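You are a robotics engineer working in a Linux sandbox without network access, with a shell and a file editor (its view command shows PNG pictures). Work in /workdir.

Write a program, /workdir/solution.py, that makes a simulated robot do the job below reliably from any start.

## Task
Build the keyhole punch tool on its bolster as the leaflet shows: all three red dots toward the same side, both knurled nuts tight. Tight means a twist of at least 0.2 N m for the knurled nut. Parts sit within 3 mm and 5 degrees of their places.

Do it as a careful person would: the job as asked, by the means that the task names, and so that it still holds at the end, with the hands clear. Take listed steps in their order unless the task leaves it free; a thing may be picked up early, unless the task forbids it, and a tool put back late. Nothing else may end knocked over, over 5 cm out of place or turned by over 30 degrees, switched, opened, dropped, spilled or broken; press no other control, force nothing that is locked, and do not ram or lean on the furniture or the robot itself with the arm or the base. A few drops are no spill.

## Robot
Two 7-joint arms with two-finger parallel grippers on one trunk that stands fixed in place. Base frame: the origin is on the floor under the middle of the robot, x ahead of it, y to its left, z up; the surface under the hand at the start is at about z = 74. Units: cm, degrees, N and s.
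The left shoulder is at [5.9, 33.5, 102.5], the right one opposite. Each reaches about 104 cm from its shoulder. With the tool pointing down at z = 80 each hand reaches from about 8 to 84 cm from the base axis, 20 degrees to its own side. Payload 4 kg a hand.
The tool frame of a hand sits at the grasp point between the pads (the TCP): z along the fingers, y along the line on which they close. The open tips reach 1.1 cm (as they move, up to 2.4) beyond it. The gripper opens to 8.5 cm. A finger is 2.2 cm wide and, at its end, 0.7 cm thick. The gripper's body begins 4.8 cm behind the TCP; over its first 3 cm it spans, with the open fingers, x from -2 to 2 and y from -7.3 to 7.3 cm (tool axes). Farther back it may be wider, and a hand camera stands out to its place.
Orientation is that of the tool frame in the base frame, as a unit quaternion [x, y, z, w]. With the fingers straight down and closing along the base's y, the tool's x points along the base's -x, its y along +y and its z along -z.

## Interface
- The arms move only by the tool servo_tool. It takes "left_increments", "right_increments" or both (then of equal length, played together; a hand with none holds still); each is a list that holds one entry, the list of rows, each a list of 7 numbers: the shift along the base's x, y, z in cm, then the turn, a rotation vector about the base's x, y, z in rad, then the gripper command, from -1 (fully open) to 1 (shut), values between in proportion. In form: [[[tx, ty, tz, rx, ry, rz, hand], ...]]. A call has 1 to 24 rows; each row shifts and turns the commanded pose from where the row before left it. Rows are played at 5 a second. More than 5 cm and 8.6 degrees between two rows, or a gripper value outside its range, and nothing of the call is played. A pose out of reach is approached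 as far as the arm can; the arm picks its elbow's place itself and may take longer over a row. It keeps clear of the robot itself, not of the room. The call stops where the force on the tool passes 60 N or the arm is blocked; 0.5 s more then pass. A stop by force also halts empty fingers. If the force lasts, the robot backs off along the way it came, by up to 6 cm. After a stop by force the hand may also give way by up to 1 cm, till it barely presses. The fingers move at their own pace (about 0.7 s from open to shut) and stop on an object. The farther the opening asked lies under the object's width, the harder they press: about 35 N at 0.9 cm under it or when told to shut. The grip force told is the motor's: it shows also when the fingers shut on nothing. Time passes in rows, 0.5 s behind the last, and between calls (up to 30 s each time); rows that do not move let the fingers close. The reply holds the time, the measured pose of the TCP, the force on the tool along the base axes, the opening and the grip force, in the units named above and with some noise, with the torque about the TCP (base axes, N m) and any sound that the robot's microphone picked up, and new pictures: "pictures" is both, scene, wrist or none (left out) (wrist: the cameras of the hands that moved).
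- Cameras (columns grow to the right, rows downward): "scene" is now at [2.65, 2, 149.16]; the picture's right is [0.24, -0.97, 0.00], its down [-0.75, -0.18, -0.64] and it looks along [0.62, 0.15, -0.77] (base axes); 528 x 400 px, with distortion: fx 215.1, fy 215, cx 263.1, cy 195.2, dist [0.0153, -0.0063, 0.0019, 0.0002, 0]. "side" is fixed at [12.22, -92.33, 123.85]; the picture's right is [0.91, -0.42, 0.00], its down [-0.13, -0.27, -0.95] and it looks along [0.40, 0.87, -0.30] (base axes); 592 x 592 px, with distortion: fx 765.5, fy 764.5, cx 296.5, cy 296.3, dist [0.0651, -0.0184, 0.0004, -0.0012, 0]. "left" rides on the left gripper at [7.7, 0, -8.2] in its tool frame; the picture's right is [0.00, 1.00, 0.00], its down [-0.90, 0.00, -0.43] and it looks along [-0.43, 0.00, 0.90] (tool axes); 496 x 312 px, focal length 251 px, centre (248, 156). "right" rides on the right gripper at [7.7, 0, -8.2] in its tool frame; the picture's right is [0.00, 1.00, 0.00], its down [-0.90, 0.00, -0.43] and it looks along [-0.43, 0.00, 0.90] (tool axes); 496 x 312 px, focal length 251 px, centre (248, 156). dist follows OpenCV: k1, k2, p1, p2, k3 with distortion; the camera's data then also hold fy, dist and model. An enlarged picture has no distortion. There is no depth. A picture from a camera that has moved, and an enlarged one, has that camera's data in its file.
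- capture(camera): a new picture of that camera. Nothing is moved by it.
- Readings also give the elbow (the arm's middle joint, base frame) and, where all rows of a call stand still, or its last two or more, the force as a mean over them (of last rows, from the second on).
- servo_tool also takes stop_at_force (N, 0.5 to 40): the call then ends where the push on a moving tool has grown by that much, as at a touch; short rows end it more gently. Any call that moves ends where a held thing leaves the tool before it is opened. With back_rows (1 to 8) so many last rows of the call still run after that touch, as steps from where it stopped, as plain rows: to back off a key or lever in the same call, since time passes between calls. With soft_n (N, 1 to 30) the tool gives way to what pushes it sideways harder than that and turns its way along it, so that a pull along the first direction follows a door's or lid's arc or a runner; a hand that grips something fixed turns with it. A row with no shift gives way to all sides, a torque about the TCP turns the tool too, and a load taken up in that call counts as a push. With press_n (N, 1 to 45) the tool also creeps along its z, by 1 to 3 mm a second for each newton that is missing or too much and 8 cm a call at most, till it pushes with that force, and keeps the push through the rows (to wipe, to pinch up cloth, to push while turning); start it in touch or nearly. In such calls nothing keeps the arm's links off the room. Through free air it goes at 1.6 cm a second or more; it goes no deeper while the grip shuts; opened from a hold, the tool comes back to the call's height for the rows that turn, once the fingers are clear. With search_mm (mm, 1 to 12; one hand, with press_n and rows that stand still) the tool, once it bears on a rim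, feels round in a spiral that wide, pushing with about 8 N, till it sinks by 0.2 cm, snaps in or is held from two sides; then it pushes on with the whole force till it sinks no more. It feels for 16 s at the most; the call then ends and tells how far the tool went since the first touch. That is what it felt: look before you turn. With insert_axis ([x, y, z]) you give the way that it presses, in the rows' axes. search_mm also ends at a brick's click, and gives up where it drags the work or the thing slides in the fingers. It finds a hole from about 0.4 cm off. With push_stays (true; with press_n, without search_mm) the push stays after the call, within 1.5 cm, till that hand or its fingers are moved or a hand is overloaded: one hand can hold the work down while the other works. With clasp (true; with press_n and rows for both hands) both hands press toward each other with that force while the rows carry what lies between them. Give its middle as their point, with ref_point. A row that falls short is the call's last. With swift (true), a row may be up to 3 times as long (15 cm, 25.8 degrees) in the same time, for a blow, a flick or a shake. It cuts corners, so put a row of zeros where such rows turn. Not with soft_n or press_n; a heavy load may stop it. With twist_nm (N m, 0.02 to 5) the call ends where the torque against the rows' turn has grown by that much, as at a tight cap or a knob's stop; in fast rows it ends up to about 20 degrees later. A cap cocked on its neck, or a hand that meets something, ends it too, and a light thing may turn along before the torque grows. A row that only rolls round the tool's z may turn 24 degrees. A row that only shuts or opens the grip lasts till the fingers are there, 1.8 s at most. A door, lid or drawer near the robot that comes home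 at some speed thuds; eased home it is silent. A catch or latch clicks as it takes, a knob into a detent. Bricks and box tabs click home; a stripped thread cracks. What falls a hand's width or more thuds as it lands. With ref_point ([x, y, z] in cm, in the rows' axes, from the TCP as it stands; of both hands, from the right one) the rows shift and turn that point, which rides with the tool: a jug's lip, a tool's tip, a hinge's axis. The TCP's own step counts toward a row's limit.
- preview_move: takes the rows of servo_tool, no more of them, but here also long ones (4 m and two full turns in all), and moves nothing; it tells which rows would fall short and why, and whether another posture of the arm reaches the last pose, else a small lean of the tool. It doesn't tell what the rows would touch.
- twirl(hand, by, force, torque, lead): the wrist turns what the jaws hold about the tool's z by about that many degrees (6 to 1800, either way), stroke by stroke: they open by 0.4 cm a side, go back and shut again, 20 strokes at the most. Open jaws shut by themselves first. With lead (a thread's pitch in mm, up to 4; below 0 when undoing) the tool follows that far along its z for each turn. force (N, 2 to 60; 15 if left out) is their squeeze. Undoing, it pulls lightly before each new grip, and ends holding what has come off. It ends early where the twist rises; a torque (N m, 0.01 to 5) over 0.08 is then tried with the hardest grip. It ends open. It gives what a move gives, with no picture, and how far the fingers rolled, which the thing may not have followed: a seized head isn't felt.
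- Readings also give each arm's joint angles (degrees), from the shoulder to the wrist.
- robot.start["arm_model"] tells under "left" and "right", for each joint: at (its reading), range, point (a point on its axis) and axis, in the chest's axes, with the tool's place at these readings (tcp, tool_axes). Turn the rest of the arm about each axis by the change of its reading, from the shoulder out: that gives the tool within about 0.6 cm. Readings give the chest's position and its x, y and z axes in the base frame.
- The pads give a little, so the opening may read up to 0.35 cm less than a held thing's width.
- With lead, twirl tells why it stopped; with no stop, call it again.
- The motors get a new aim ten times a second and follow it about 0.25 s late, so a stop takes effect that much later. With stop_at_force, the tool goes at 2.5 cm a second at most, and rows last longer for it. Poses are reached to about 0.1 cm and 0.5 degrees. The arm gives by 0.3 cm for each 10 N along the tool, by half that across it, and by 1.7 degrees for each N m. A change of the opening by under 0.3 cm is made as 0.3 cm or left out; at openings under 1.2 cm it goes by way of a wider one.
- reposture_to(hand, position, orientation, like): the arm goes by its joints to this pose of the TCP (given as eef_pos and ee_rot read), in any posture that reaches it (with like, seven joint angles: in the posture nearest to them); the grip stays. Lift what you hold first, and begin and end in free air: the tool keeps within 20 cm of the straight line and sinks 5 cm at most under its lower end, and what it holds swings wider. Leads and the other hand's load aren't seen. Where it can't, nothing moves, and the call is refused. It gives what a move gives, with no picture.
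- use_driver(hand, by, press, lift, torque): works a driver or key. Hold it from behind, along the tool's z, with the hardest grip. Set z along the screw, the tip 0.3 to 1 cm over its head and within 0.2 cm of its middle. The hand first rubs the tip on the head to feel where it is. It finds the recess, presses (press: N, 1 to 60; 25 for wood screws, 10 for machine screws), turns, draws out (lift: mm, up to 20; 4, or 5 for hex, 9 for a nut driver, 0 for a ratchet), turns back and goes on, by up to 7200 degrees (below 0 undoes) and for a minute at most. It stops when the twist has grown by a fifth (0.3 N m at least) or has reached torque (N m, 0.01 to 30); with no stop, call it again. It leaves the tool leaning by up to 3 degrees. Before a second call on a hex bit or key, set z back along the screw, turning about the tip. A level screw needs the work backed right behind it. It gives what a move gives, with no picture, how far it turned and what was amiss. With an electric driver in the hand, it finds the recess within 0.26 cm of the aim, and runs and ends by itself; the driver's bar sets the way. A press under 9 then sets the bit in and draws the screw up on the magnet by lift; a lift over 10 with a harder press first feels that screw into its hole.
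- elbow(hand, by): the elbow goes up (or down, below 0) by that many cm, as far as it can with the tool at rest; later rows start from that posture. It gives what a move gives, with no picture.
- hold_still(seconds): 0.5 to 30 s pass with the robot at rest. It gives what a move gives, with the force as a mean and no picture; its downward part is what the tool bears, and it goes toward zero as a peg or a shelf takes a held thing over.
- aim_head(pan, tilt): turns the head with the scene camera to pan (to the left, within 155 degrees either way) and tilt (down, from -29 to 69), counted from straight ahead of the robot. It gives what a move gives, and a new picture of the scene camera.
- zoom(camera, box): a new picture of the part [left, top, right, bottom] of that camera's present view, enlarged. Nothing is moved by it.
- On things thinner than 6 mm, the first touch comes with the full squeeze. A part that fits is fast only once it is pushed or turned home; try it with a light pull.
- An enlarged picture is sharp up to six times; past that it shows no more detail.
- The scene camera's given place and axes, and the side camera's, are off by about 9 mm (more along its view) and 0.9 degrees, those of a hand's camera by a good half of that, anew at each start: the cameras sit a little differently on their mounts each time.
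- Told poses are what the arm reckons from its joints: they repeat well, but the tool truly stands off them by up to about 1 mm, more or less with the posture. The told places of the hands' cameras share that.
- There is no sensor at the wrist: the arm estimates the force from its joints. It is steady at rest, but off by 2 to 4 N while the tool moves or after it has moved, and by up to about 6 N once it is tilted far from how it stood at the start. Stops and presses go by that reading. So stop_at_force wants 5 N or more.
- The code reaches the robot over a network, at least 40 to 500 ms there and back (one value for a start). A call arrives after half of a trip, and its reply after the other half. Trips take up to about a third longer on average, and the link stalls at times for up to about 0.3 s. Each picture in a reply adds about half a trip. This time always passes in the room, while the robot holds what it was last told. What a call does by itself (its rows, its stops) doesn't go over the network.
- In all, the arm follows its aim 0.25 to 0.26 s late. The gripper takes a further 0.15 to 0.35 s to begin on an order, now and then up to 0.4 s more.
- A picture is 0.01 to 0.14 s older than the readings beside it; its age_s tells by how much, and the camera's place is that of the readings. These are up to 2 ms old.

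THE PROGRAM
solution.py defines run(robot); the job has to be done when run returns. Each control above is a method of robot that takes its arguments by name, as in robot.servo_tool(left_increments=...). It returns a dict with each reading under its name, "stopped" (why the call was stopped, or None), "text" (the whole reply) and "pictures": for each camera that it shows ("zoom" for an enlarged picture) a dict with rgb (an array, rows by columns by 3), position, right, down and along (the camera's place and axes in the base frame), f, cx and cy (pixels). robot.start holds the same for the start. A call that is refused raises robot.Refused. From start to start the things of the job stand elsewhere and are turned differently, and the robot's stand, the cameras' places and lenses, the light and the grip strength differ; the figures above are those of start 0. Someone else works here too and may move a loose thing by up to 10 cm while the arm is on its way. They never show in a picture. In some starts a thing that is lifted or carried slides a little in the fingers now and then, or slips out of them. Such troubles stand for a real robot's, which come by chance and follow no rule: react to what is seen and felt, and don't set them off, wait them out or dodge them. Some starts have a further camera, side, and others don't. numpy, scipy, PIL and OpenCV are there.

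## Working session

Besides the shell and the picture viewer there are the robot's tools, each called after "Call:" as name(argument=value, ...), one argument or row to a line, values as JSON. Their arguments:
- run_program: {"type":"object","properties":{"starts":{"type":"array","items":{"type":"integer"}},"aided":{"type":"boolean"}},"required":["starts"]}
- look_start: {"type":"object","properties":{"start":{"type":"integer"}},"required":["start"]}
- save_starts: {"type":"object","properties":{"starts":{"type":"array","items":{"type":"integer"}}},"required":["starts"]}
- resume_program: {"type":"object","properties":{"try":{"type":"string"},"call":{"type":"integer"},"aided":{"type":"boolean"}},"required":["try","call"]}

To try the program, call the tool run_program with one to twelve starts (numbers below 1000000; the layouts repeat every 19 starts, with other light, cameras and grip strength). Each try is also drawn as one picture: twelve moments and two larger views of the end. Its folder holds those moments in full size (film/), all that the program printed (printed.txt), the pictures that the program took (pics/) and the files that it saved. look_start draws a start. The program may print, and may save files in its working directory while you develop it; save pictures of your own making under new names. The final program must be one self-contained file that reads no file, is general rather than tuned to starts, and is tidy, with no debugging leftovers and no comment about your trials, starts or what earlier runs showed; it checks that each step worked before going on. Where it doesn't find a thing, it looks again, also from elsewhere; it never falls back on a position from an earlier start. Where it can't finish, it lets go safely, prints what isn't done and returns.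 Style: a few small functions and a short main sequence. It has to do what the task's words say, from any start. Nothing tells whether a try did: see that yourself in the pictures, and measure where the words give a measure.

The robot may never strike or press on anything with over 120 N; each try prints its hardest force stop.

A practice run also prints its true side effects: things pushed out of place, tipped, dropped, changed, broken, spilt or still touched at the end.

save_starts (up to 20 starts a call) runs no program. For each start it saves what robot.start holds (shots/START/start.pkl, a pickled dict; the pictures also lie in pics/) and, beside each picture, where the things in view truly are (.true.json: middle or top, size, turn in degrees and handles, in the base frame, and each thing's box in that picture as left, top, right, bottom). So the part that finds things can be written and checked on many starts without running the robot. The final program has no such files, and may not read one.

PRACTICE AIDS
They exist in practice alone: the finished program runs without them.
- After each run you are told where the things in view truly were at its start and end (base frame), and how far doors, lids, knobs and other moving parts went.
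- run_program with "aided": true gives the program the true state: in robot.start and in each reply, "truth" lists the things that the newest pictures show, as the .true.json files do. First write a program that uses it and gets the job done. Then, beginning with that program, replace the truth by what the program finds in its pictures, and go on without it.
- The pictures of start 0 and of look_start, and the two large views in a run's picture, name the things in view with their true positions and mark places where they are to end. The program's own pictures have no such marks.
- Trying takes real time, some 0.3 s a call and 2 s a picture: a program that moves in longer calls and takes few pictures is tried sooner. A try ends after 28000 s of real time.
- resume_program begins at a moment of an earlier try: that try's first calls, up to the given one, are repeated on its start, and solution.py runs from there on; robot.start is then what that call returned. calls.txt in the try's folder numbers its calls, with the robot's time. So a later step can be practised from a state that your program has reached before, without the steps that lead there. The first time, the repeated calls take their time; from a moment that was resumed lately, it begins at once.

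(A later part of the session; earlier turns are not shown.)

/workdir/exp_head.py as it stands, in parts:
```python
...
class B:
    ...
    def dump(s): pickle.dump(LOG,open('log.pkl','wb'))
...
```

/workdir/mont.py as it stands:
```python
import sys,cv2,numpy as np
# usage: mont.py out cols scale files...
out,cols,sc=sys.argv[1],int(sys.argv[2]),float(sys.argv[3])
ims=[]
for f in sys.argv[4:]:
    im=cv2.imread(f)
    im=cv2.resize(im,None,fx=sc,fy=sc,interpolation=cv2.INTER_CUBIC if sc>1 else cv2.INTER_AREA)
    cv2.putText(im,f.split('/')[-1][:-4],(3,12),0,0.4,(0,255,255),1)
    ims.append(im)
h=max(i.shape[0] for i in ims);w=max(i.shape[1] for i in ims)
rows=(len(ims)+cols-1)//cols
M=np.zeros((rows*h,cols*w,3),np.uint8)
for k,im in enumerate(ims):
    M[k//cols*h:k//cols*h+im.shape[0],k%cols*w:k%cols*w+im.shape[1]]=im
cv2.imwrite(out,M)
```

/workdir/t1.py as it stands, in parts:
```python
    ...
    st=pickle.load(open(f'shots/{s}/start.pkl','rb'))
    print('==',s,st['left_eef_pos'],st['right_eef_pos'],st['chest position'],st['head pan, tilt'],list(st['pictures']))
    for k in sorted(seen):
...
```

View /workdir/pics/m.png

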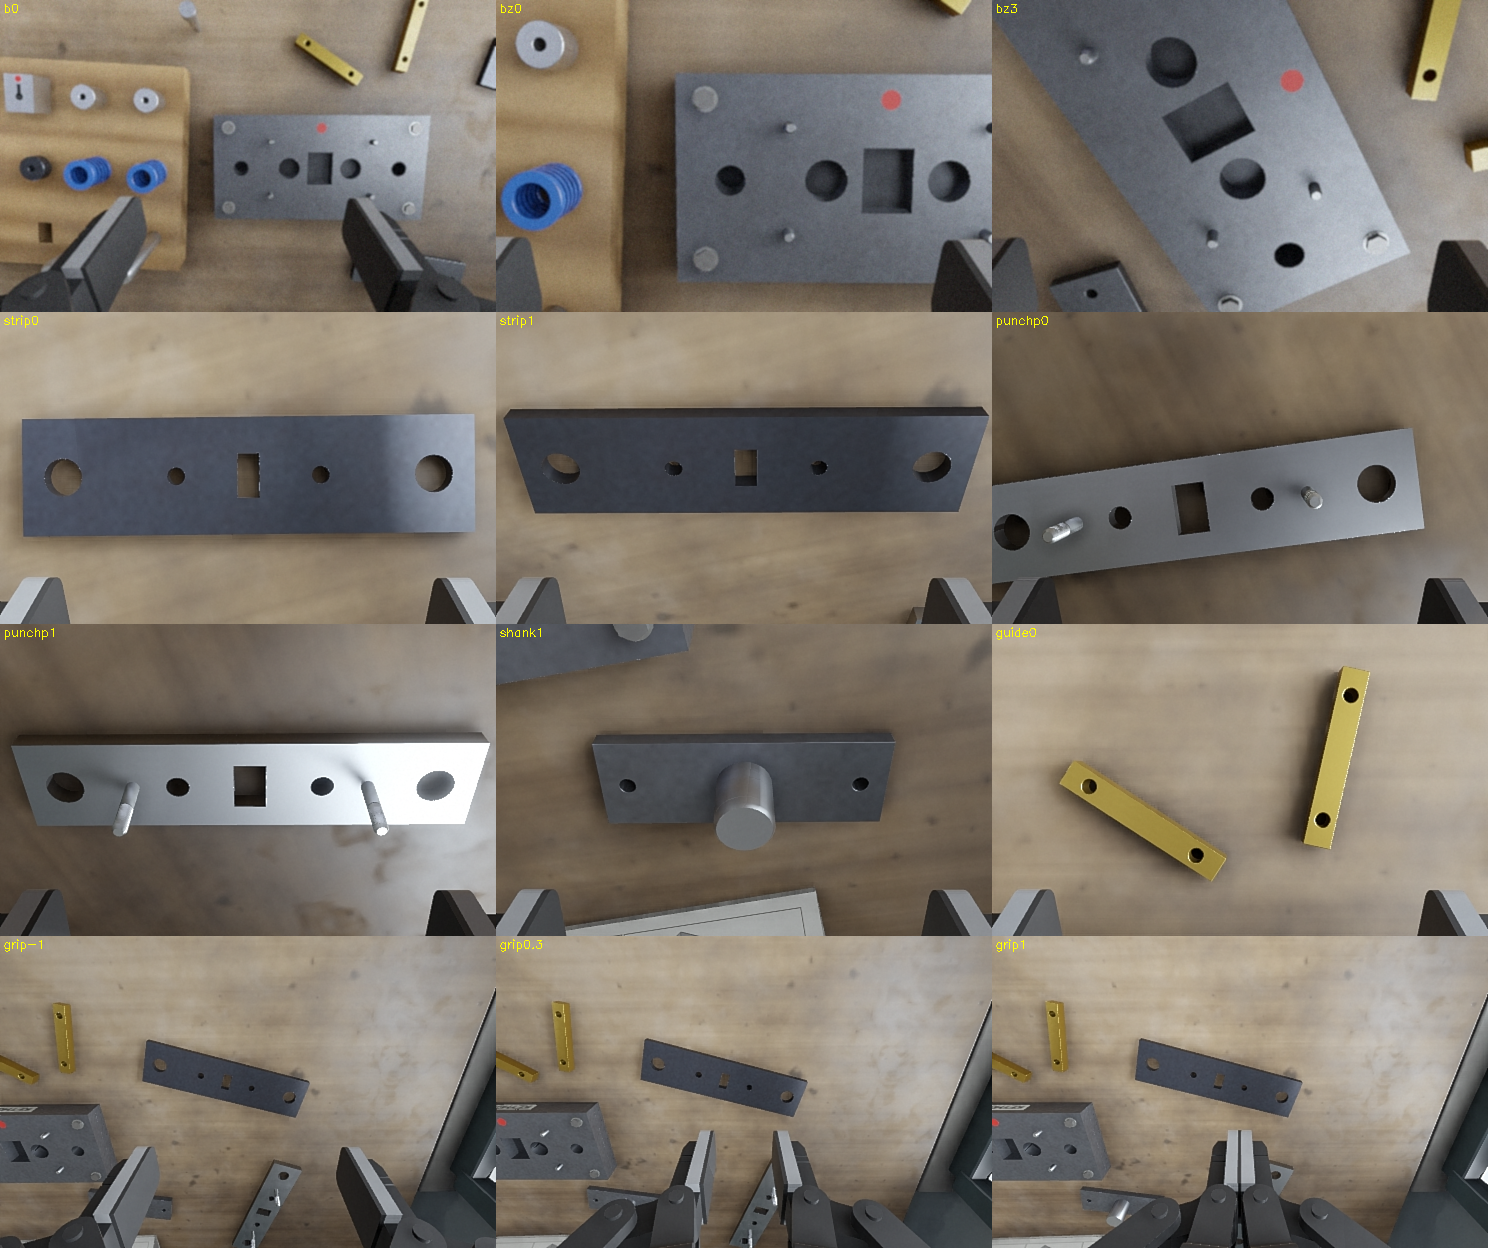

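```bash
cd /workdir/runs/005*; python3 ../../mont.py ../../pics/m.png 4 1 pin.png pock.png rp0.png rd0.png sp0.png pi0.png kd0.png nu0.png gu.png sh.png pp1.png kd1.png nu1.png sp1.png kp0.png kp2.png
```

```text
(no output)
```

View /workdir/pics/m.png

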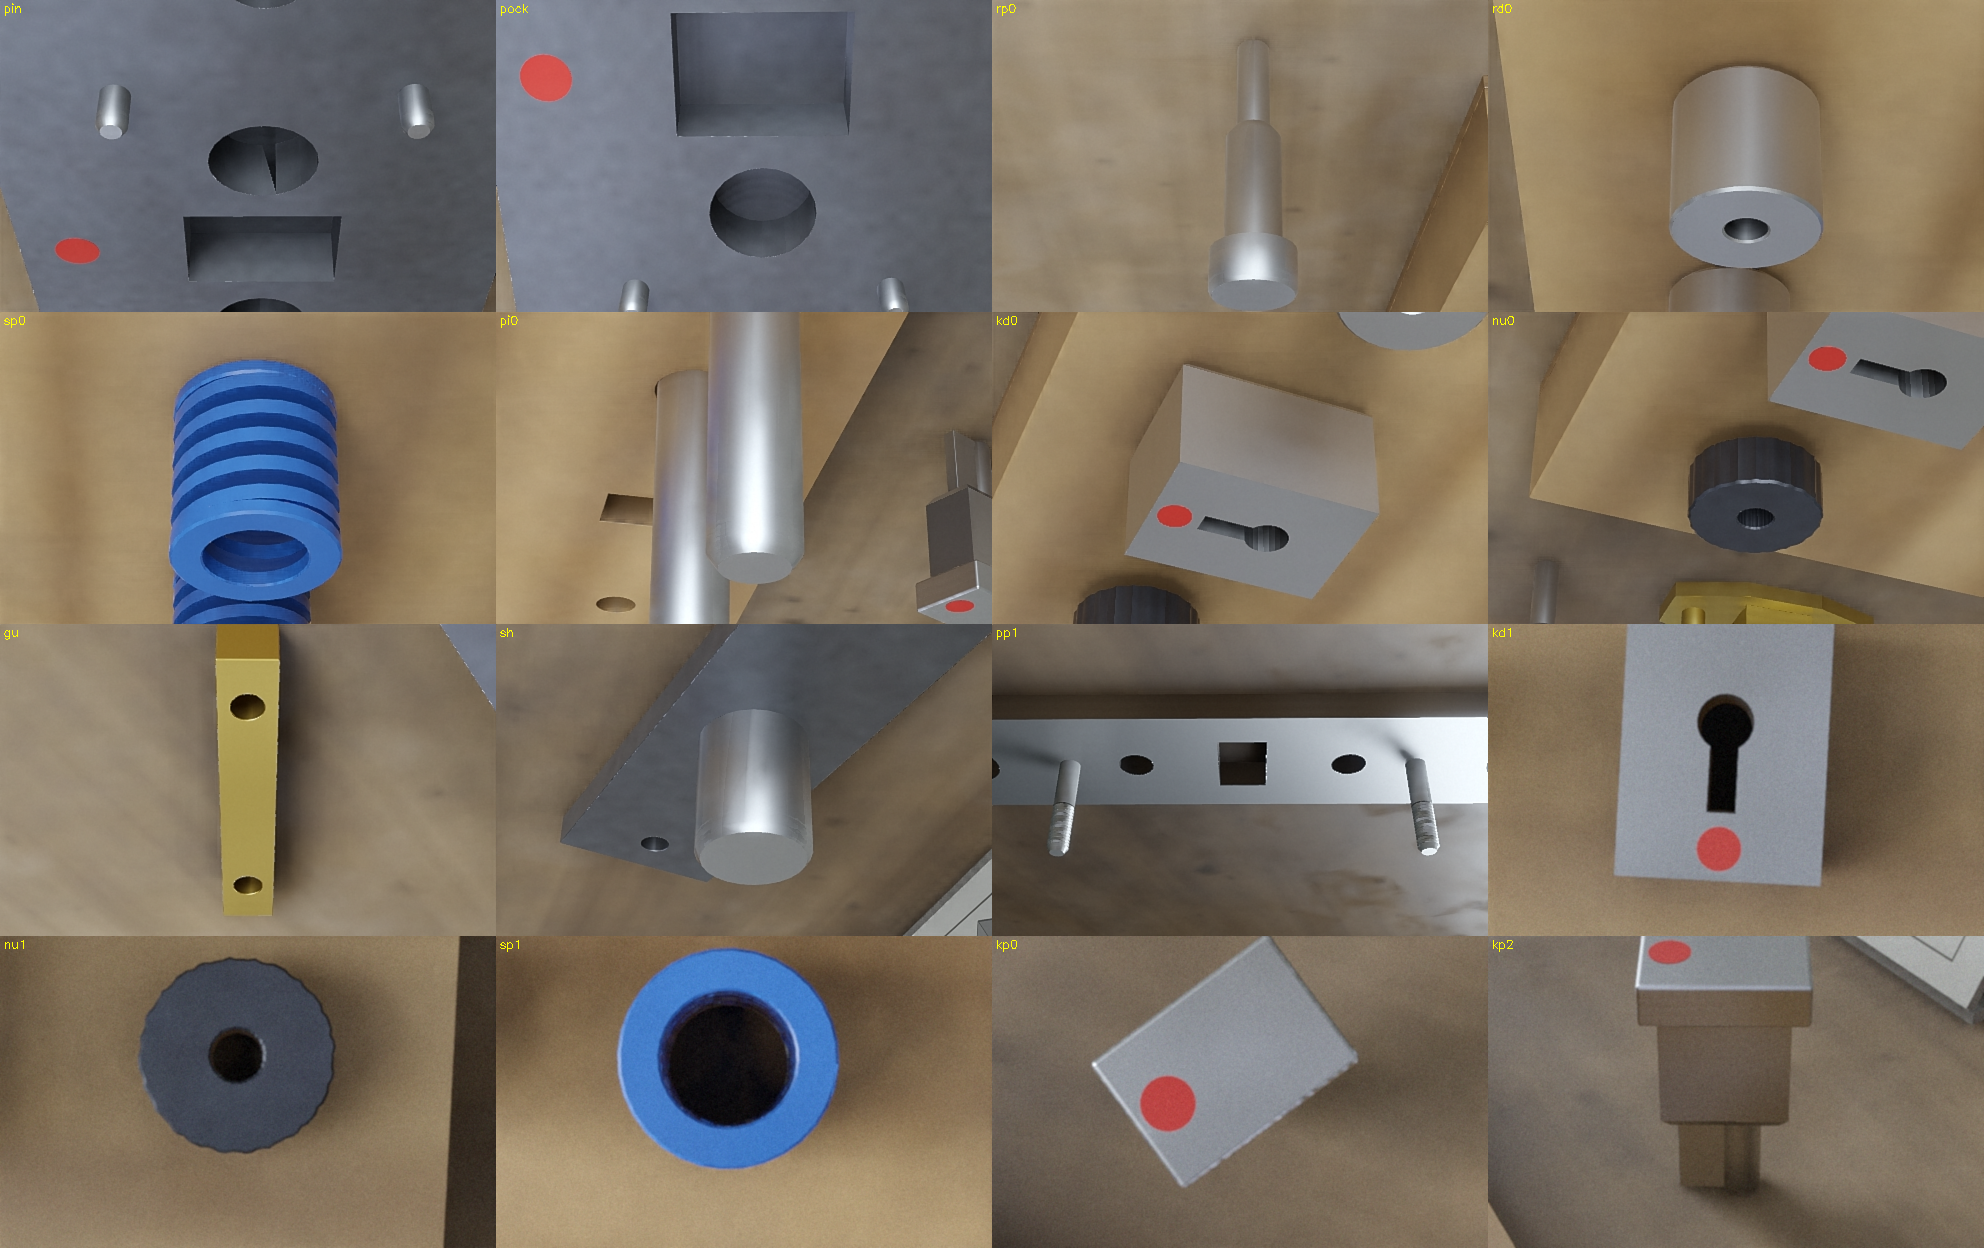

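```bash
mkdir -p /workdir/src; cd /workdir; cat > src/a_geom.py <<'E'
"""Builds the keyhole punch tool on its bolster, step by step as the leaflet shows.

Lengths are in cm and angles in degrees. A pose is a 4x4 matrix in the base frame. Parts are found
by laying the edges of their models over the pictures, on the bench and again in the fingers.
"""
import itertools
from dataclasses import dataclass, field

import cv2
import numpy as np
from scipy import ndimage
from scipy.spatial.transform import Rotation

# ---------------------------------------------------------------- poses

X, Y, Z = np.eye(3)


def shift(x=0.0, y=0.0, z=0.0):
    pose = np.eye(4)
    pose[:3, 3] = x, y, z
    return pose


def turn(axis, degrees):
    pose = np.eye(4)
    pose[:3, :3] = cv2.Rodrigues(np.radians(degrees) * np.asarray(axis, float))[0]
    return pose


def frame(axes, origin):
    pose = shift(*origin)
    pose[:3, :3] = axes
    return pose


def nudge(step):
    """The pose for a small step: a shift and a rotation vector."""
    return shift(*step[:3]) @ turn(step[3:], 1)


def inverse(pose):
    return frame(pose[:3, :3].T, -pose[:3, :3].T @ pose[:3, 3])


def apply(pose, points):
    return np.asarray(points) @ pose[:3, :3].T + pose[:3, 3]


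def length(vectors):
    return np.linalg.norm(vectors, axis=-1)


def unit(vectors):
    return vectors / np.maximum(length(vectors), 1e-9)[..., None]


def rotation_between(a, b):
    return Rotation.from_matrix(b[:3, :3] @ a[:3, :3].T).as_rotvec(degrees=True)


def bearing(vector):
    return np.degrees(np.arctan2(vector[1], vector[0]))


def wrapped(degrees):
    return (degrees + 180) % 360 - 180


# ---------------------------------------------------------------- shapes


def segment(a, b, gap):
    """Rows of a point and a direction along a straight edge."""
    a, b = np.asarray(a, float), np.asarray(b, float)
    count = max(1, int(length(b - a) / gap))
    points = a + (np.arange(count)[:, None] + 0.5) / count * (b - a)
    return np.hstack([points, np.tile(unit(b - a), (count, 1))])


def slab(start, way, low, high):
    """Where rays enter and leave the space between two parallel planes."""
    way = np.where(abs(way) < 1e-9, 1e-9, way)
    a, b = (low - start) / way, (high - start) / way
    return np.minimum(a, b), np.maximum(a, b)


@dataclass
class Box:
    """An upright block; without height it is a rectangle drawn on a face."""
    dx: float
    dy: float
    z0: float
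    z1: float
    x: float = 0.0
    y: float = 0.0

    def edges(self, eye, gap):
        corners = [(self.x + i * self.dx / 2, self.y + j * self.dy / 2)
                   for i, j in ((-1, -1), (1, -1), (1, 1), (-1, 1))]
        lines = [((*corners[i - 1], z), (*corners[i], z)) for i in range(4) for z in sorted({self.z0, self.z1})]
        lines += [((*c, self.z0), (*c, self.z1)) for c in corners if self.z1 > self.z0]
        return np.vstack([segment(a, b, gap) for a, b in lines])

    def crossing(self, start, way, grow):
        half = np.array([self.dx, self.dy]) / 2 + grow
        enter, leave = slab(start[:, :2] - (self.x, self.y), way[:, :2], -half, half)
        return enter.max(1), leave.min(1)

    def side_gap(self, points):
        over = abs(points[..., :2] - (self.x, self.y)) - (self.dx / 2, self.dy / 2)
        return length(np.maximum(over, 0)) + np.minimum(over.max(-1), 0)


@dataclass
class Rod:
    """An upright cylinder; without height it is a circle drawn on a face."""
    diameter: float
    z0: float
    z1: float
    x: float = 0.0
    y: float = 0.0

    def edges(self, eye, gap):
        radius, middle = self.diameter / 2, np.array([self.x, self.y, 0])
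        angle = np.linspace(0, 2 * np.pi, max(10, int(np.pi * self.diameter / gap)), endpoint=False)
        out = np.stack([np.cos(angle), np.sin(angle), 0 * angle], 1)
        rows = [np.hstack([middle + radius * out + z * Z, np.cross(Z, out)]) for z in sorted({self.z0, self.z1})]
        toward = (eye - middle) * (1, 1, 0)
        if self.z1 > self.z0 and length(toward) > 1.2 * radius:
            for sign in (-1, 1):
                spread = sign * np.degrees(np.arccos(radius / length(toward)))
                foot = middle + radius * apply(turn(Z, spread), unit(toward))
                rows.append(segment(foot + self.z0 * Z, foot + self.z1 * Z, gap))
        return np.vstack(rows)

    def crossing(self, start, way, grow):
        start, way = start[:, :2] - (self.x, self.y), way[:, :2]
        a, b = np.maximum((way ** 2).sum(1), 1e-9), (start * way).sum(1)
        square = b * b - a * ((start ** 2).sum(1) - (self.diameter / 2 + grow) ** 2)
        root = np.sign(square) * np.sqrt(abs(square))
        return (-b - root) / a, (-b + root) / a

    def side_gap(self, points):
        return length(points[..., :2] - (self.x, self.y)) - self.diameter / 2


def hidden(points, eye, solids, pose, grow):
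    """Which points lie behind or in the solids, as seen from the eye."""
    start = apply(inverse(pose), points)
    way = apply(inverse(pose), eye) - start
    behind = np.zeros(len(points), bool)
    for solid in solids:
        enter, leave = solid.crossing(start, way, grow)
        low, high = slab(start[:, 2], way[:, 2], solid.z0 - grow, solid.z1 + grow)
        behind |= np.maximum(np.maximum(enter, low), 0) < np.minimum(np.minimum(leave, high), 1)
    return behind


def gap_to(points, solids, pose):
    """How far each point is from the solids; below zero inside."""
    local = apply(inverse(pose), points)
    gaps = []
    for solid in solids:
        side, rise = solid.side_gap(local), np.maximum(solid.z0 - local[..., 2], local[..., 2] - solid.z1)
        gaps.append(np.hypot(np.maximum(side, 0), np.maximum(rise, 0)) + np.minimum(np.maximum(side, rise), 0))
    return np.min(gaps, 0)

E
cat > meas.py <<'E'
exec(open('/workdir/src/a_geom.py').read())
import pickle
np.set_printoptions(precision=3,suppress=True,linewidth=160)
def load(run): return {e['name']:e for e in pickle.load(open(f'/workdir/runs/{run}/log.pkl','rb'))}
def told(p):
    A=np.array([p['right'],p['down'],p['along']]).T; u,_,v=np.linalg.svd(A); return frame(u@v,p['position'])
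def proj(p,T,P,fs=1):
    q=apply(inverse(T),P); return q[...,:2]/q[...,2:]*p['f']*fs+[p['cx'],p['cy']]
def lab(p): 
    return cv2.GaussianBlur(cv2.cvtColor(p['rgb'].astype(np.float32)/255,cv2.COLOR_RGB2Lab)*np.float32([1,1.5,1.5]),(0,0),0.8)
def edges(solids,marks,eye,gap,counts=None):
    return [s.edges(eye,gap) for s in solids+marks]
OFF=0.5
def fit(build,x0,sig,reaches=(12,6,3,2,2),gap=0.15,draw=None):
    """build(x)-> list of (pic,camT,solids,marks,pose,fs)"""
    keys=list(x0); x=np.array([x0[k] for k in keys],float); xs=x.copy(); s=np.array([sig.get(k,sig.get('*',1)) for k in keys])
    def pts(x):
        out=[]
        for p,T,so,ma,pose,fs in build(dict(zip(keys,x))):
            E=np.vstack(edges(so,ma,apply(inverse(pose),T[:3,3]),gap)); P=apply(pose,E[:,:3])
            uv=proj(p,T,P,fs); t=unit(proj(p,T,apply(pose,E[:,:3]+.01*E[:,3:]),fs)-uv)
            out.append((uv,t,P,p,T,so,pose))
        return out
    for reach in reaches:
        cur=pts(x); D=[];N=[];W=[]
        for uv,t,P,p,T,so,pose in cur:
            n=t[:,::-1]*[1,-1]; o=np.arange(-reach-1,reach+1.01,0.5)
            g=(uv[:,None]-OFF+n[:,None]*o[:,None]).astype(np.float32); im=lab(p)
            pr=sum(cv2.remap(im,(g+k*t[:,None]).astype(np.float32),None,cv2.INTER_CUBIC) for k in(-1.5,0,1.5))/3
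            m=length(pr[:,2:]-pr[:,:-2]); o=o[1:-1]
            pk=(m[:,1:-1]>=m[:,2:])&(m[:,1:-1]>m[:,:-2])
            k=np.argmax(pk*np.sqrt(m[:,1:-1])*np.exp(-.5*(o[1:-1]/reach*1.3)**2),1)+1; i=np.arange(len(k))
            a,b,c=m[i,k-1],m[i,k],m[i,k+1]; d=o[k]+.25*(a-c)/np.minimum(a-2*b+c,-1e-6)
            h,w=im.shape[:2]
            ok=~hidden(P,T[:3,3],so,pose,-0.01)&(uv>4).all(1)&(uv<[w-4,h-4]).all(1)&pk[i,k-1]&(b>0.8)
            D.append(np.where(ok,d,0));N.append(n);W.append(ok*np.minimum(b/3,1))
        J=[]
        for j in range(len(x)):
            for eps in (1e-5,-1e-5):
                y=x.copy();y[j]+=eps; q=pts(y)
                if all(len(a[0])==len(b[0]) for a,b in zip(q,cur)): break
            J.append(np.concatenate([((a[0]-b[0])*n).sum(1)/eps for a,b,n in zip(q,cur,N)]))
        J=np.array(J).T; d=np.concatenate(D); w0=np.concatenate(W); dx=0*x
        for it in range(12):
            r=d-J@dx; w=w0/(1+(r/max(.5,reach*.7**it))**2)**2/0.5**2
            H=J.T@(J*w[:,None])+np.diag(1/s**2); dx=np.linalg.solve(H,J.T@(w*d)-(x-xs)/s**2)
        x+=dx
    r=d-J@dx; sd=np.sqrt(np.diag(np.linalg.inv(H)))
    print('n',(w0>0).sum(),'med',np.median(abs(r[w0>0])).round(3),' '.join(f'{k}={v:.3f}' for k,v in zip(keys,x) if k[0]!='_'))
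    if draw:
        for k,(uv,t,P,p,T,so,pose) in enumerate(pts(x)):
            im=cv2.resize(p['rgb'][...,::-1],None,fx=2,fy=2)
            for a in uv[~hidden(P,T[:3,3],so,pose,-0.01)]: cv2.circle(im,tuple(np.round(a*2-.5).astype(int).tolist()),1,(0,255,0),-1)
            cv2.imwrite(f'/workdir/pics/{draw}{k}.png',im)
    return dict(zip(keys,x))
E
cat > m1.py <<'E'
from meas import *
L=load('005_start16')
Ms=[]
for e in L.values():
    h=e['cam']; T=frame(Rotation.from_quat(e['read'][h+'_ee_rot']).as_matrix(),e['read'][h+'_eef_pos']); Ms.append(inverse(T)@told(e['pic']))
print(np.round(np.mean(Ms,0),4).tolist())
def bol(x):
    so=[Box(x['L'],x['W'],-2.8,0)]
    ma=[Box(x['px'],x['py'],0,0),Rod(x['dd'],0,0,0,x['dy'])]+[Rod(x['rd'],0,0,s*x['ru']) for s in(-1,1)]+[Rod(x['gd'],0,0,s*x['gu']) for s in(-1,1)]
    return [],ma+[Box(x['L'],x['W'],0,0)]
x0=dict(x=57.7,y=7.6,z=77,yaw=-89,L=22.01,W=11.01,px=2.65,py=3.46,dd=1.0,dy=-4.2,rd=2.25,ru=3.2,gd=1.65,gu=8.2,m0=0,m1=0,m2=0,m3=0,m4=0,m5=0,fs=1)
def build(x):
    so,ma=bol(x); M=nudge([x[f'm{i}'] for i in range(6)])
    return [(L[f'b{i}']['pic'],told(L[f'b{i}']['pic'])@M,so,ma,shift(x['x'],x['y'],x['z'])@turn(Z,x['yaw']),x['fs']) for i in range(10)]
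x=fit(build,x0,{'*':1,'fs':1e-5,'yaw':5,**{k:.001 for k in 'L W px py dd dy rd ru gd gu'.split()}},reaches=(25,20,12,8),gap=.4)
x=fit(build,x,{'*':1,'fs':1e-5},reaches=(12,6,3,2),gap=.3,draw='b')
x2=fit(build,x,{'*':1,'fs':.1},reaches=(3,2),gap=.3)
pickle.dump(x,open('m1.pkl','wb'))
E
python3 m1.py; python3 mont.py pics/m.png 3 0.6 pics/b{0,2,4,6,8,9}.png
```

```text
[[-0.0003, -0.9028, -0.43, 7.6692], [1.0, -0.0003, -0.0002, -0.0449], [0.0001, -0.43, 0.9028, -8.1482], [0.0, 0.0, 0.0, 1.0]]
n 1456 med 0.729 x=57.933 y=7.075 z=76.801 yaw=-89.636 L=22.010 W=11.010 px=2.650 py=3.460 dd=1.000 dy=-4.200 rd=2.250 ru=3.200 gd=1.650 gu=8.200 m0=0.024 m1=-0.345 m2=-0.175 m3=-0.263 m4=-0.205 m5=-0.148 fs=1.000
n 1708 med 0.374 x=57.944 y=7.112 z=76.799 yaw=-89.338 L=22.178 W=10.956 px=2.568 py=2.159 dd=0.907 dy=-4.276 rd=2.399 ru=2.707 gd=1.629 gu=7.590 m0=0.081 m1=-0.309 m2=0.007 m3=-0.192 m4=-0.346 m5=-0.414 fs=1.000
n 1724 med 0.374 x=57.941 y=7.119 z=76.803 yaw=-89.346 L=22.109 W=10.913 px=2.554 py=2.150 dd=0.894 dy=-4.259 rd=2.372 ru=2.699 gd=1.626 gu=7.559 m0=0.079 m1=-0.315 m2=0.004 m3=-0.204 m4=-0.346 m5=-0.403 fs=1.004
```

View /workdir/pics/m.png

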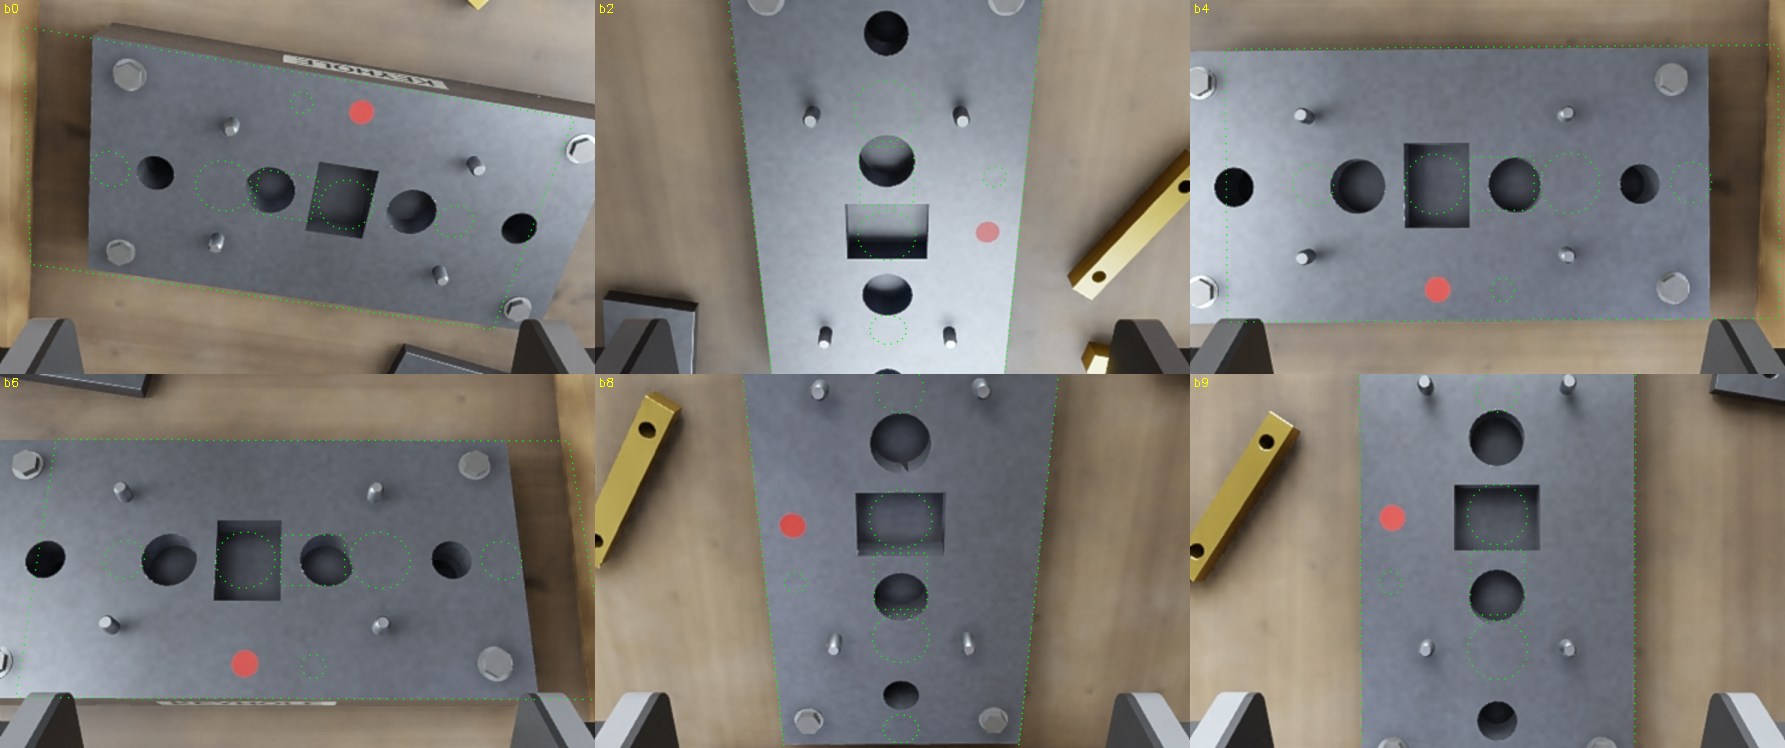

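```bash
cd /workdir; sed -i 's/x=57.7,y=7.6,z=77/x=57.9,y=9.7,z=76.8/' m1.py; cat >> m1.py <<'E'
for i in range(10):
    def b1(y):
        z={**x,**y}; return [build(z)[i]]
    fit(b1,{k:x[k] for k in('x','y','yaw')},{'*':1},reaches=(3,2),gap=.3)
for s in range(6):
    st=pickle.load(open(f'shots/{s}/start.pkl','rb'))
    for h in('left','right'):
        T=frame(Rotation.from_quat(st[h+'_ee_rot']).as_matrix(),st[h+'_eef_pos']); M=inverse(T)@told(st['pictures'][h]); print(s,h,M[:3,3],M[:3,2],st['pictures'][h]['f'],st['pictures'][h]['rgb'].shape,st['pictures']['scene']['f'],st['pictures']['scene']['rgb'].shape)
for h in('left','right'):
    D=np.array([apply(inverse(told(e['pic'])),e['read'][h+'_eef_pos']) for e in L.values() if e['cam']==h]); print(h,D.mean(0),D.std(0))
E
python3 m1.py
```

```text
[[-0.0003, -0.9028, -0.43, 7.6692], [1.0, -0.0003, -0.0002, -0.0449], [0.0001, -0.43, 0.9028, -8.1482], [0.0, 0.0, 0.0, 1.0]]
n 2114 med 0.517 x=57.924 y=9.677 z=76.794 yaw=-89.945 L=22.010 W=11.009 px=2.650 py=3.460 dd=1.000 dy=-4.200 rd=2.250 ru=3.200 gd=1.650 gu=8.200 m0=-0.038 m1=-0.302 m2=-0.150 m3=-0.192 m4=-0.053 m5=0.159 fs=1.000
n 2732 med 0.395 x=57.924 y=9.681 z=76.790 yaw=-90.040 L=21.991 W=10.966 px=2.611 py=3.411 dd=0.984 dy=-4.187 rd=2.196 ru=3.193 gd=1.570 gu=8.183 m0=-0.021 m1=-0.311 m2=-0.075 m3=-0.212 m4=-0.085 m5=0.265 fs=1.000
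n 2736 med 0.361 x=57.928 y=9.727 z=76.803 yaw=-89.906 L=22.405 W=11.171 px=2.668 py=3.479 dd=1.007 dy=-4.269 rd=2.237 ru=3.251 gd=1.599 gu=8.338 m0=-0.010 m1=-0.316 m2=-0.075 m3=-0.210 m4=-0.118 m5=0.133 fs=0.981
n 318 med 0.321 x=57.826 y=9.580 yaw=-90.043
n 296 med 0.146 x=57.937 y=9.646 yaw=-90.033
n 219 med 0.113 x=57.921 y=9.648 yaw=-90.045
n 271 med 0.113 x=57.903 y=9.700 yaw=-90.032
n 296 med 0.137 x=57.872 y=9.735 yaw=-89.954
n 342 med 0.133 x=57.924 y=9.686 yaw=-89.979
n 294 med 0.305 x=57.928 y=9.691 yaw=-90.092
n 268 med 0.127 x=57.957 y=9.683 yaw=-89.970
n 227 med 0.247 x=57.940 y=9.584 yaw=-89.862
n 204 med 0.108 x=57.922 y=9.693 yaw=-90.023
0 left [ 7.584  0.055 -8.165] [-0.431  0.     0.902] 250.6 (312, 496, 3) 215.1 (400, 528, 3)
0 right [ 7.684  0.02  -8.105] [-0.43   0.001  0.903] 250.6 (312, 496, 3) 215.1 (400, 528, 3)
1 left [ 7.56  0.04 -8.13] [-0.43  -0.     0.903] 250.6 (312, 496, 3) 241.0 (400, 528, 3)
1 right [ 7.664  0.03  -8.125] [-0.429 -0.     0.903] 250.6 (312, 496, 3) 241.0 (400, 528, 3)
2 left [ 7.79  -0.114 -8.13 ] [-0.43   0.001  0.903] 250.6 (312, 496, 3) 214.7 (400, 528, 3)
2 right [ 7.694 -0.005 -8.085] [-0.43  -0.001  0.903] 250.6 (312, 496, 3) 214.7 (400, 528, 3)
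3 left [ 7.74 -0.14 -8.15] [-0.431 -0.001  0.902] 250.6 (312, 496, 3) 257.3 (400, 528, 3)
3 right [ 7.69   0.015 -8.13 ] [-0.431  0.     0.902] 250.6 (312, 496, 3) 257.3 (400, 528, 3)
4 left [ 7.81 -0.07 -8.14] [-0.431 -0.     0.902] 250.6 (312, 496, 3) 245.0 (400, 528, 3)
4 right [ 7.694 -0.01  -8.135] [-0.431 -0.     0.902] 250.6 (312, 496, 3) 245.0 (400, 528, 3)
5 left [ 7.57   0.125 -8.12 ] [-0.43  -0.001  0.903] 250.6 (312, 496, 3) 214.0 (400, 528, 3)
5 right [ 7.67  -0.005 -8.11 ] [-0.43  -0.001  0.903] 250.6 (312, 496, 3) 214.0 (400, 528, 3)
left [ 0.053  3.418 10.656] [0.103 0.122 0.059]
right [ 0.026  3.427 10.646] [0.028 0.021 0.022]
```

```bash
cd /workdir; cat > m2.py <<'E'
from meas import *
L=load('005_start16'); x=pickle.load(open('m1.pkl','rb'))
c=np.array([0,3.44,10.63])
for e in list(L.values())[::2]+list(load('003_start16').values())[:16:2]:
    h=e['cam'];T=told(e['pic']); print(e['name'],h,e['read'][h+'_eef_pos'],apply(T,c)-e['read'][h+'_eef_pos'])
def bol(x):
    ma=[Box(x['px'],x['py'],0,0),Rod(x['dd'],0,0,0,x['dy'])]+[Rod(x['rd'],0,0,s*x['ru']) for s in(-1,1)]+[Rod(x['gd'],0,0,s*x['gu']) for s in(-1,1)]
    return [],ma+[Box(x['L'],x['W'],0,0)]
def tcam(e):
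    T=told(e['pic']); return frame(T[:3,:3],e['read'][e['cam']+'_eef_pos'])@shift(*-c)
def build(x):
    so,ma=bol(x); M=nudge([x[f'm{i}'] for i in range(6)])
    return [(L[f'b{i}']['pic'],tcam(L[f'b{i}'])@M,so,ma,shift(x['x'],x['y'],x['z'])@turn(Z,x['yaw']),x['fs']) for i in range(10)]
x=fit(build,x,{'*':1,'fs':1e-5},reaches=(6,3,2),gap=.3)
x2=fit(build,x,{'*':1,'fs':.1},reaches=(3,2),gap=.3)
for i in range(10):
    def b1(y):
        z={**x,**y}; return [build(z)[i]]
    fit(b1,{k:x[k] for k in('x','y','z','yaw')},{'*':1},reaches=(3,2),gap=.3)
pickle.dump(x,open('m2.pkl','wb'))
E
python3 m2.py
```

```text
b0 left [54.2, 6.95, 92.24] [-0.039  0.109  0.041]
b2 left [57.82, 5.08, 90.49] [-0.153  0.033 -0.001]
b4 left [54.38, 7.73, 90.37] [-0.25  -0.043 -0.05 ]
bb1 left [54.38, 7.73, 90.37] [-0.246 -0.031 -0.048]
b5 left [54.17, 7.57, 100.21] [-0.09   0.05   0.017]
b7 left [58.25, 8.1, 92.79] [-0.044  0.096 -0.134]
b9 left [57.78, 4.29, 90.26] [-0.13   0.174 -0.015]
pock left [57.71, 9.43, 86.9] [-0.121  0.054 -0.01 ]
rp1 left [43.33, -4.3, 87.78] [-0.103  0.101 -0.032]
rd1 left [51.84, -5.81, 90.7] [-0.093  0.078  0.005]
pi0 left [63.83, 2.44, 92.12] [-0.155  0.145 -0.034]
nu0 left [46.17, -13.18, 89.96] [-0.141  0.07   0.028]
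sh left [68.2, 28.03, 85.24] [-0.161  0.037 -0.056]
pp1 left [69.59, 35.62, 85.11] [-0.161 -0.021  0.028]
nu1 right [47.01, -24.78, 87.3] [-0.011  0.01   0.034]
kp0 right [70.33, -20.82, 88.25] [ 0.002  0.058 -0.019]
kp2 right [67.49, -28.92, 81.97] [-0.011 -0.019 -0.041]
b0 right [57.63, 1.88, 93.26] [0.003 0.004 0.043]
b1 right [54.91, 10.92, 90.57] [-0.105  0.12   0.029]
b2 right [56.22, 8.71, 90.51] [-0.038  0.012 -0.007]
b3 right [56.17, 8.91, 90.52] [-0.003 -0.011 -0.001]
b4 right [56.2, 8.88, 90.47] [-0.019 -0.03  -0.02 ]
b5 right [57.09, 9.26, 91.81] [ 0.002  0.036 -0.034]
b6 right [56.26, 13.36, 90.38] [0.021 0.001 0.012]
b7 right [57.54, 7.74, 92.29] [-0.048 -0.003 -0.013]
n 2488 med 0.371 x=58.058 y=9.568 z=76.827 yaw=-89.996 L=22.014 W=11.004 px=2.627 py=3.423 dd=0.986 dy=-4.208 rd=2.200 ru=3.190 gd=1.569 gu=8.190 m0=-0.121 m1=-0.289 m2=-0.202 m3=-0.108 m4=0.166 m5=0.303 fs=1.000
n 2535 med 0.351 x=58.058 y=9.605 z=76.855 yaw=-89.823 L=22.415 W=11.208 px=2.674 py=3.491 dd=1.003 dy=-4.282 rd=2.241 ru=3.249 gd=1.595 gu=8.343 m0=-0.128 m1=-0.273 m2=-0.207 m3=-0.076 m4=0.177 m5=0.112 fs=0.981
n 169 med 0.326 x=57.884 y=9.521 z=76.702 yaw=-89.868
n 298 med 0.191 x=58.034 y=9.559 z=76.753 yaw=-89.929
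n 221 med 0.074 x=58.060 y=9.589 z=76.801 yaw=-89.971
n 273 med 0.1 x=58.045 y=9.575 z=76.794 yaw=-90.023
n 295 med 0.147 x=58.146 y=9.764 z=76.905 yaw=-89.995
n 344 med 0.136 x=58.057 y=9.577 z=76.824 yaw=-90.011
n 296 med 0.172 x=58.047 y=9.616 z=76.931 yaw=-90.068
n 269 med 0.18 x=58.052 y=9.608 z=77.003 yaw=-90.007
n 226 med 0.089 x=58.060 y=9.594 z=76.874 yaw=-89.757
n 206 med 0.101 x=58.066 y=9.546 z=76.860 yaw=-90.054
```

```bash
cd /workdir; cat > m3.py <<'E'
from meas import *
L={**load('003_start16'),**load('005_start16')}; m=pickle.load(open('m1.pkl','rb'))
M=nudge([m[f'm{i}'] for i in range(6)])
def go(names,model,pose,dims,free=(),reaches=(25,15,8,4,3,2),gap=.1,draw=None):
    x0=dict(dims)
    for i,n in enumerate(names): x0.update({f'_x{i}':pose[0],f'_y{i}':pose[1],f'_z{i}':pose[2],f'_w{i}':pose[3]})
    def build(x):
        so,ma=model(x)
        return [(L[n]['pic'],told(L[n]['pic'])@(M if L[n]['cam']=='left' else np.eye(4)),so,ma,shift(x[f'_x{i}'],x[f'_y{i}'],x[f'_z{i}'])@turn(Z,x[f'_w{i}']),1) for i,n in enumerate(names)]
    import io,contextlib
    with contextlib.redirect_stdout(io.StringIO()):
        x=fit(build,x0,{'*':2,**{k:1e-4 for k in dims},**{f'_z{i}':1e-4 for i in range(3)}},reaches=reaches[:3],gap=gap)
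    print(names,end=' ')
    return fit(build,x,{'*':.2},reaches=reaches[1:],gap=gap,draw=draw)
S=(-1,1)
go(['strip0','strip1'],lambda x:([],[Box(20,5.2,.8,.8),Box(x['a'],x['b'],.8,.8,x['ox'],x['oy'])]+[Rod(x['gd'],.8,.8,s*x['gu']) for s in S]+[Rod(x['rd'],.8,.8,s*x['ru']) for s in S]),[49.2,37.4,74,-106],dict(a=1,b=2,ox=0,oy=0,gd=1.68,gu=8.2,rd=.8,ru=3.2),reaches=(12,6,4,3,2),draw='st')
go(['punchp0','punchp1','pp1'],lambda x:([Box(20,4.4,0,x['t'])]+[Rod(x['sd'],x['t'],3.7,s*x['su']) for s in S],[Box(x['a'],x['b'],x['t'],x['t'],x['ox'],x['oy'])]+[Rod(x['gd'],x['t'],x['t'],s*x['gu']) for s in S]+[Rod(x['rd'],x['t'],x['t'],s*x['ru']) for s in S]+[Rod(x['td'],3.9,3.9,s*x['su']) for s in S]),[72.1,42.5,74,-20],dict(t=1,a=1.4,b=2.2,ox=0,oy=0,gd=1.68,gu=8.2,rd=1,ru=3.2,sd=.6,su=5.2,td=.36),reaches=(12,6,4,3,2),draw='pp')
go(['shank1','sh'],lambda x:([Box(12.8,4.4,0,x['t']),Rod(x['d'],x['t'],x['h'])],[Rod(x['rd'],x['t'],x['t'],s*x['ru']) for s in S]+[Rod(x['td'],3.8,3.8)]),[70.7,21.1,74,80],dict(t=.8,d=2.4,h=3.65,td=2.2,rd=.7,ru=5.2),reaches=(12,6,4,3,2),draw='sh')
go(['guide0','guide1','gu'],lambda x:([Box(1.2,8,0,1.1)],[Rod(x['rd'],1.1,1.1,0,s*x['ru']) for s in S]),[46.6,10.5,74,-33],dict(rd=.66,ru=2.8),reaches=(12,6,4,3,2),draw='gu')
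go(['rd0','rd1'],lambda x:([Rod(2.2,0.05,x['h'])],[Rod(x['rd'],2.2,2.2),Rod(x['td'],2.2,2.2)]),[51.3,-7.4,76.8,0],dict(rd=.66,td=2.1,h=2.15),draw='rd')
go(['rp0'],lambda x:([Rod(1.5,x['h2'],5),Rod(x['bd'],x['h1'],x['h2']),Rod(x['td'],0,x['h1'])],[]),[43.4,-3.4,74,0],dict(h2=4.2,h1=1.9,bd=1,td=.6),draw='rp')
go(['pin','pock'],lambda x:([Rod(x['d'],0,x['h'],s*x['u'],t*x['v']) for s in S for t in S],[Rod(x['td'],x['H'],x['H'],s*x['u'],t*x['v']) for s in S for t in S]+[Box(x['a'],x['b'],0,0),Rod(1,0,0,0,-4.2)]+[Rod(x['rd'],0,0,s*3.2) for s in S]),[57.92,9.68,76.8,-90],dict(d=.6,h=.8,H=1.0,td=.36,u=5.2,v=2.8,a=2.63,b=3.43,rd=2.23),reaches=(12,6,4,3,2),draw='pi')
E
python3 m3.py; python3 mont.py pics/m.png 3 0.65 pics/{pp2,sh1,gu2,rd0,rp0,pi0}.png
```

```text
['strip0', 'strip1'] n 1410 med 0.092 a=0.966 b=1.953 ox=0.017 oy=0.010 gd=1.641 gu=8.191 rd=0.743 ru=3.197Traceback (most recent call last):
  File "/workdir/m3.py", line 17, in <module>
    go(['punchp0','punchp1','pp1'],lambda x:([Box(20,4.4,0,x['t'])]+[Rod(x['sd'],x['t'],3.7,s*x['su']) for s in S],[Box(x['a'],x['b'],x['t'],x['t'],x['ox'],x['oy'])]+[Rod(x['gd'],x['t'],x['t'],s*x['gu']) for s in S]+[Rod(x['rd'],x['t'],x['t'],s*x['ru']) for s in S]+[Rod(x['td'],3.9,3.9,s*x['su']) for s in S]),[72.1,42.5,74,-20],dict(t=1,a=1.4,b=2.2,ox=0,oy=0,gd=1.68,gu=8.2,rd=1,ru=3.2,sd=.6,su=5.2,td=.36),reaches=(12,6,4,3,2),draw='pp')
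    ~~^^^^^^^^^^^^^^^^^^^^^^^^^^^^^^^^^^^^^^^^^^^^^^^^^^^^^^^^^^^^^^^^^^^^^^^^^^^^^^^^^^^^^^^^^^^^^^^^^^^^^^^^^^^^^^^^^^^^^^^^^^^^^^^^^^^^^^^^^^^^^^^^^^^^^^^^^^^^^^^^^^^^^^^^^^^^^^^^^^^^^^^^^^^^^^^^^^^^^^^^^^^^^^^^^^^^^^^^^^^^^^^^^^^^^^^^^^^^^^^^^^^^^^^^^^^^^^^^^^^^^^^^^^^^^^^^^^^^^^^^^^^^^^^^^^^^^^^^^^^^^^^^^^^^^^^^^^^^^^^^^^^^^^^^^^^^^^^^^^^^^^^^^^^^^^^^^^^^^^^^^^^^^^^^^^^^^^^^^^^^^^^^^^^^^^^^^^^^^^^^^^^^^^^^^^^^^^^^^^^^^^^^^^^^^^^^^^
  File "/workdir/m3.py", line 12, in go
    x=fit(build,x0,{'*':2,**{k:1e-4 for k in dims},**{f'_z{i}':1e-4 for i in range(3)}},reaches=reaches[:3],gap=gap)
  File "/workdir/meas.py", line 42, in fit
    J.append(np.concatenate([((a[0]-b[0])*n).sum(1)/eps for a,b,n in zip(q,cur,N)]))
                               ~~~~^~~~~
ValueError: operands could not be broadcast together with shapes (1450,2) (1454,2) 
[ WARN:0@0.008] global loadsave.cpp:275 findDecoder imread_('pics/pp2.png'): can't open/read file: check file path/integrity
Traceback (most recent call last):
  File "/workdir/mont.py", line 7, in <module>
    im=cv2.resize(im,None,fx=sc,fy=sc,interpolation=cv2.INTER_CUBIC if sc>1 else cv2.INTER_AREA)
cv2.error: OpenCV(4.12.0) /io/opencv/modules/imgproc/src/resize.cpp:4208: error: (-215:Assertion failed) !ssize.empty() in function 'resize'
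```

View /workdir/pics/m.png

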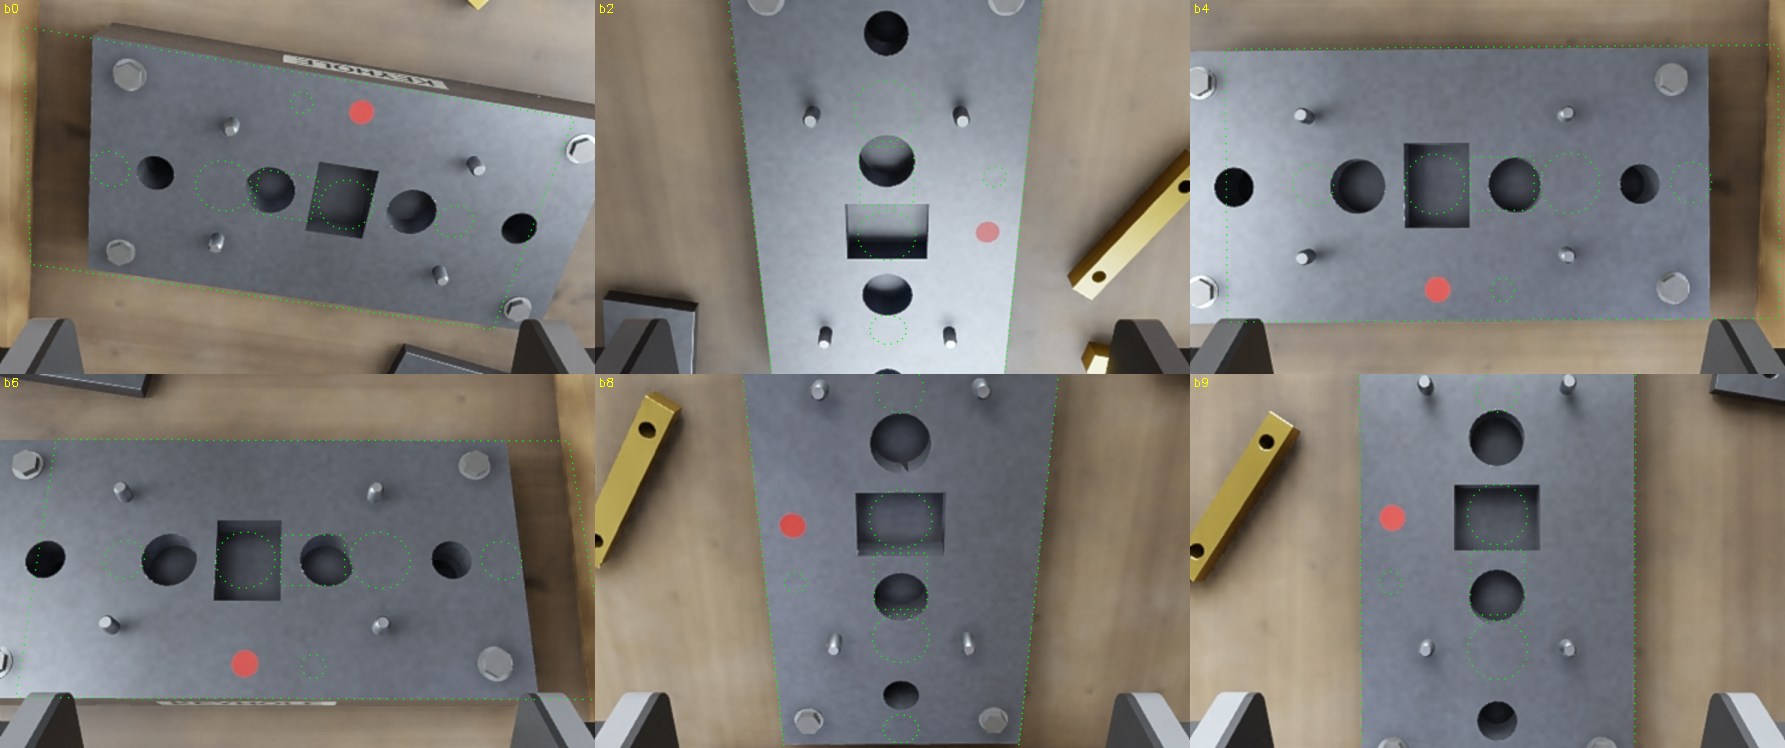

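```bash
cd /workdir; sed -i 's/^ims=\[\]/import os\nif os.path.exists(out): os.remove(out)\nims=[]/' mont.py; sed -i 's/gap=.1,draw=None/gap=.1037,draw=None/' m3.py; python3 m3.py 2>&1 | cut -c1-300; python3 mont.py pics/m.png 3 0.6 pics/{pp2,sh1,gu2,rd0,rp0,pi0}.png
```

```text
['strip0', 'strip1'] n 1356 med 0.093 a=0.966 b=1.953 ox=0.018 oy=0.010 gd=1.641 gu=8.192 rd=0.742 ru=3.197
['punchp0', 'punchp1', 'pp1'] n 2779 med 0.161 t=0.899 a=1.410 b=2.214 ox=0.002 oy=-0.001 gd=1.635 gu=8.176 rd=0.997 ru=3.191 sd=0.591 su=5.179 td=0.392
['shank1', 'sh'] n 1211 med 0.16 t=0.762 d=2.459 h=3.666 td=2.238 rd=0.705 ru=5.200
['guide0', 'guide1', 'gu'] n 878 med 0.174 rd=0.640 ru=2.803
['rd0', 'rd1'] n 439 med 0.275 rd=0.632 td=2.199 h=2.198
['rp0'] n 154 med 0.277 h2=4.165 h1=1.962 bd=1.001 td=0.595
['pin', 'pock'] n 599 med 0.142 d=0.601 h=0.778 H=0.919 td=0.400 u=5.200 v=2.800 a=2.644 b=3.445 rd=2.228
```

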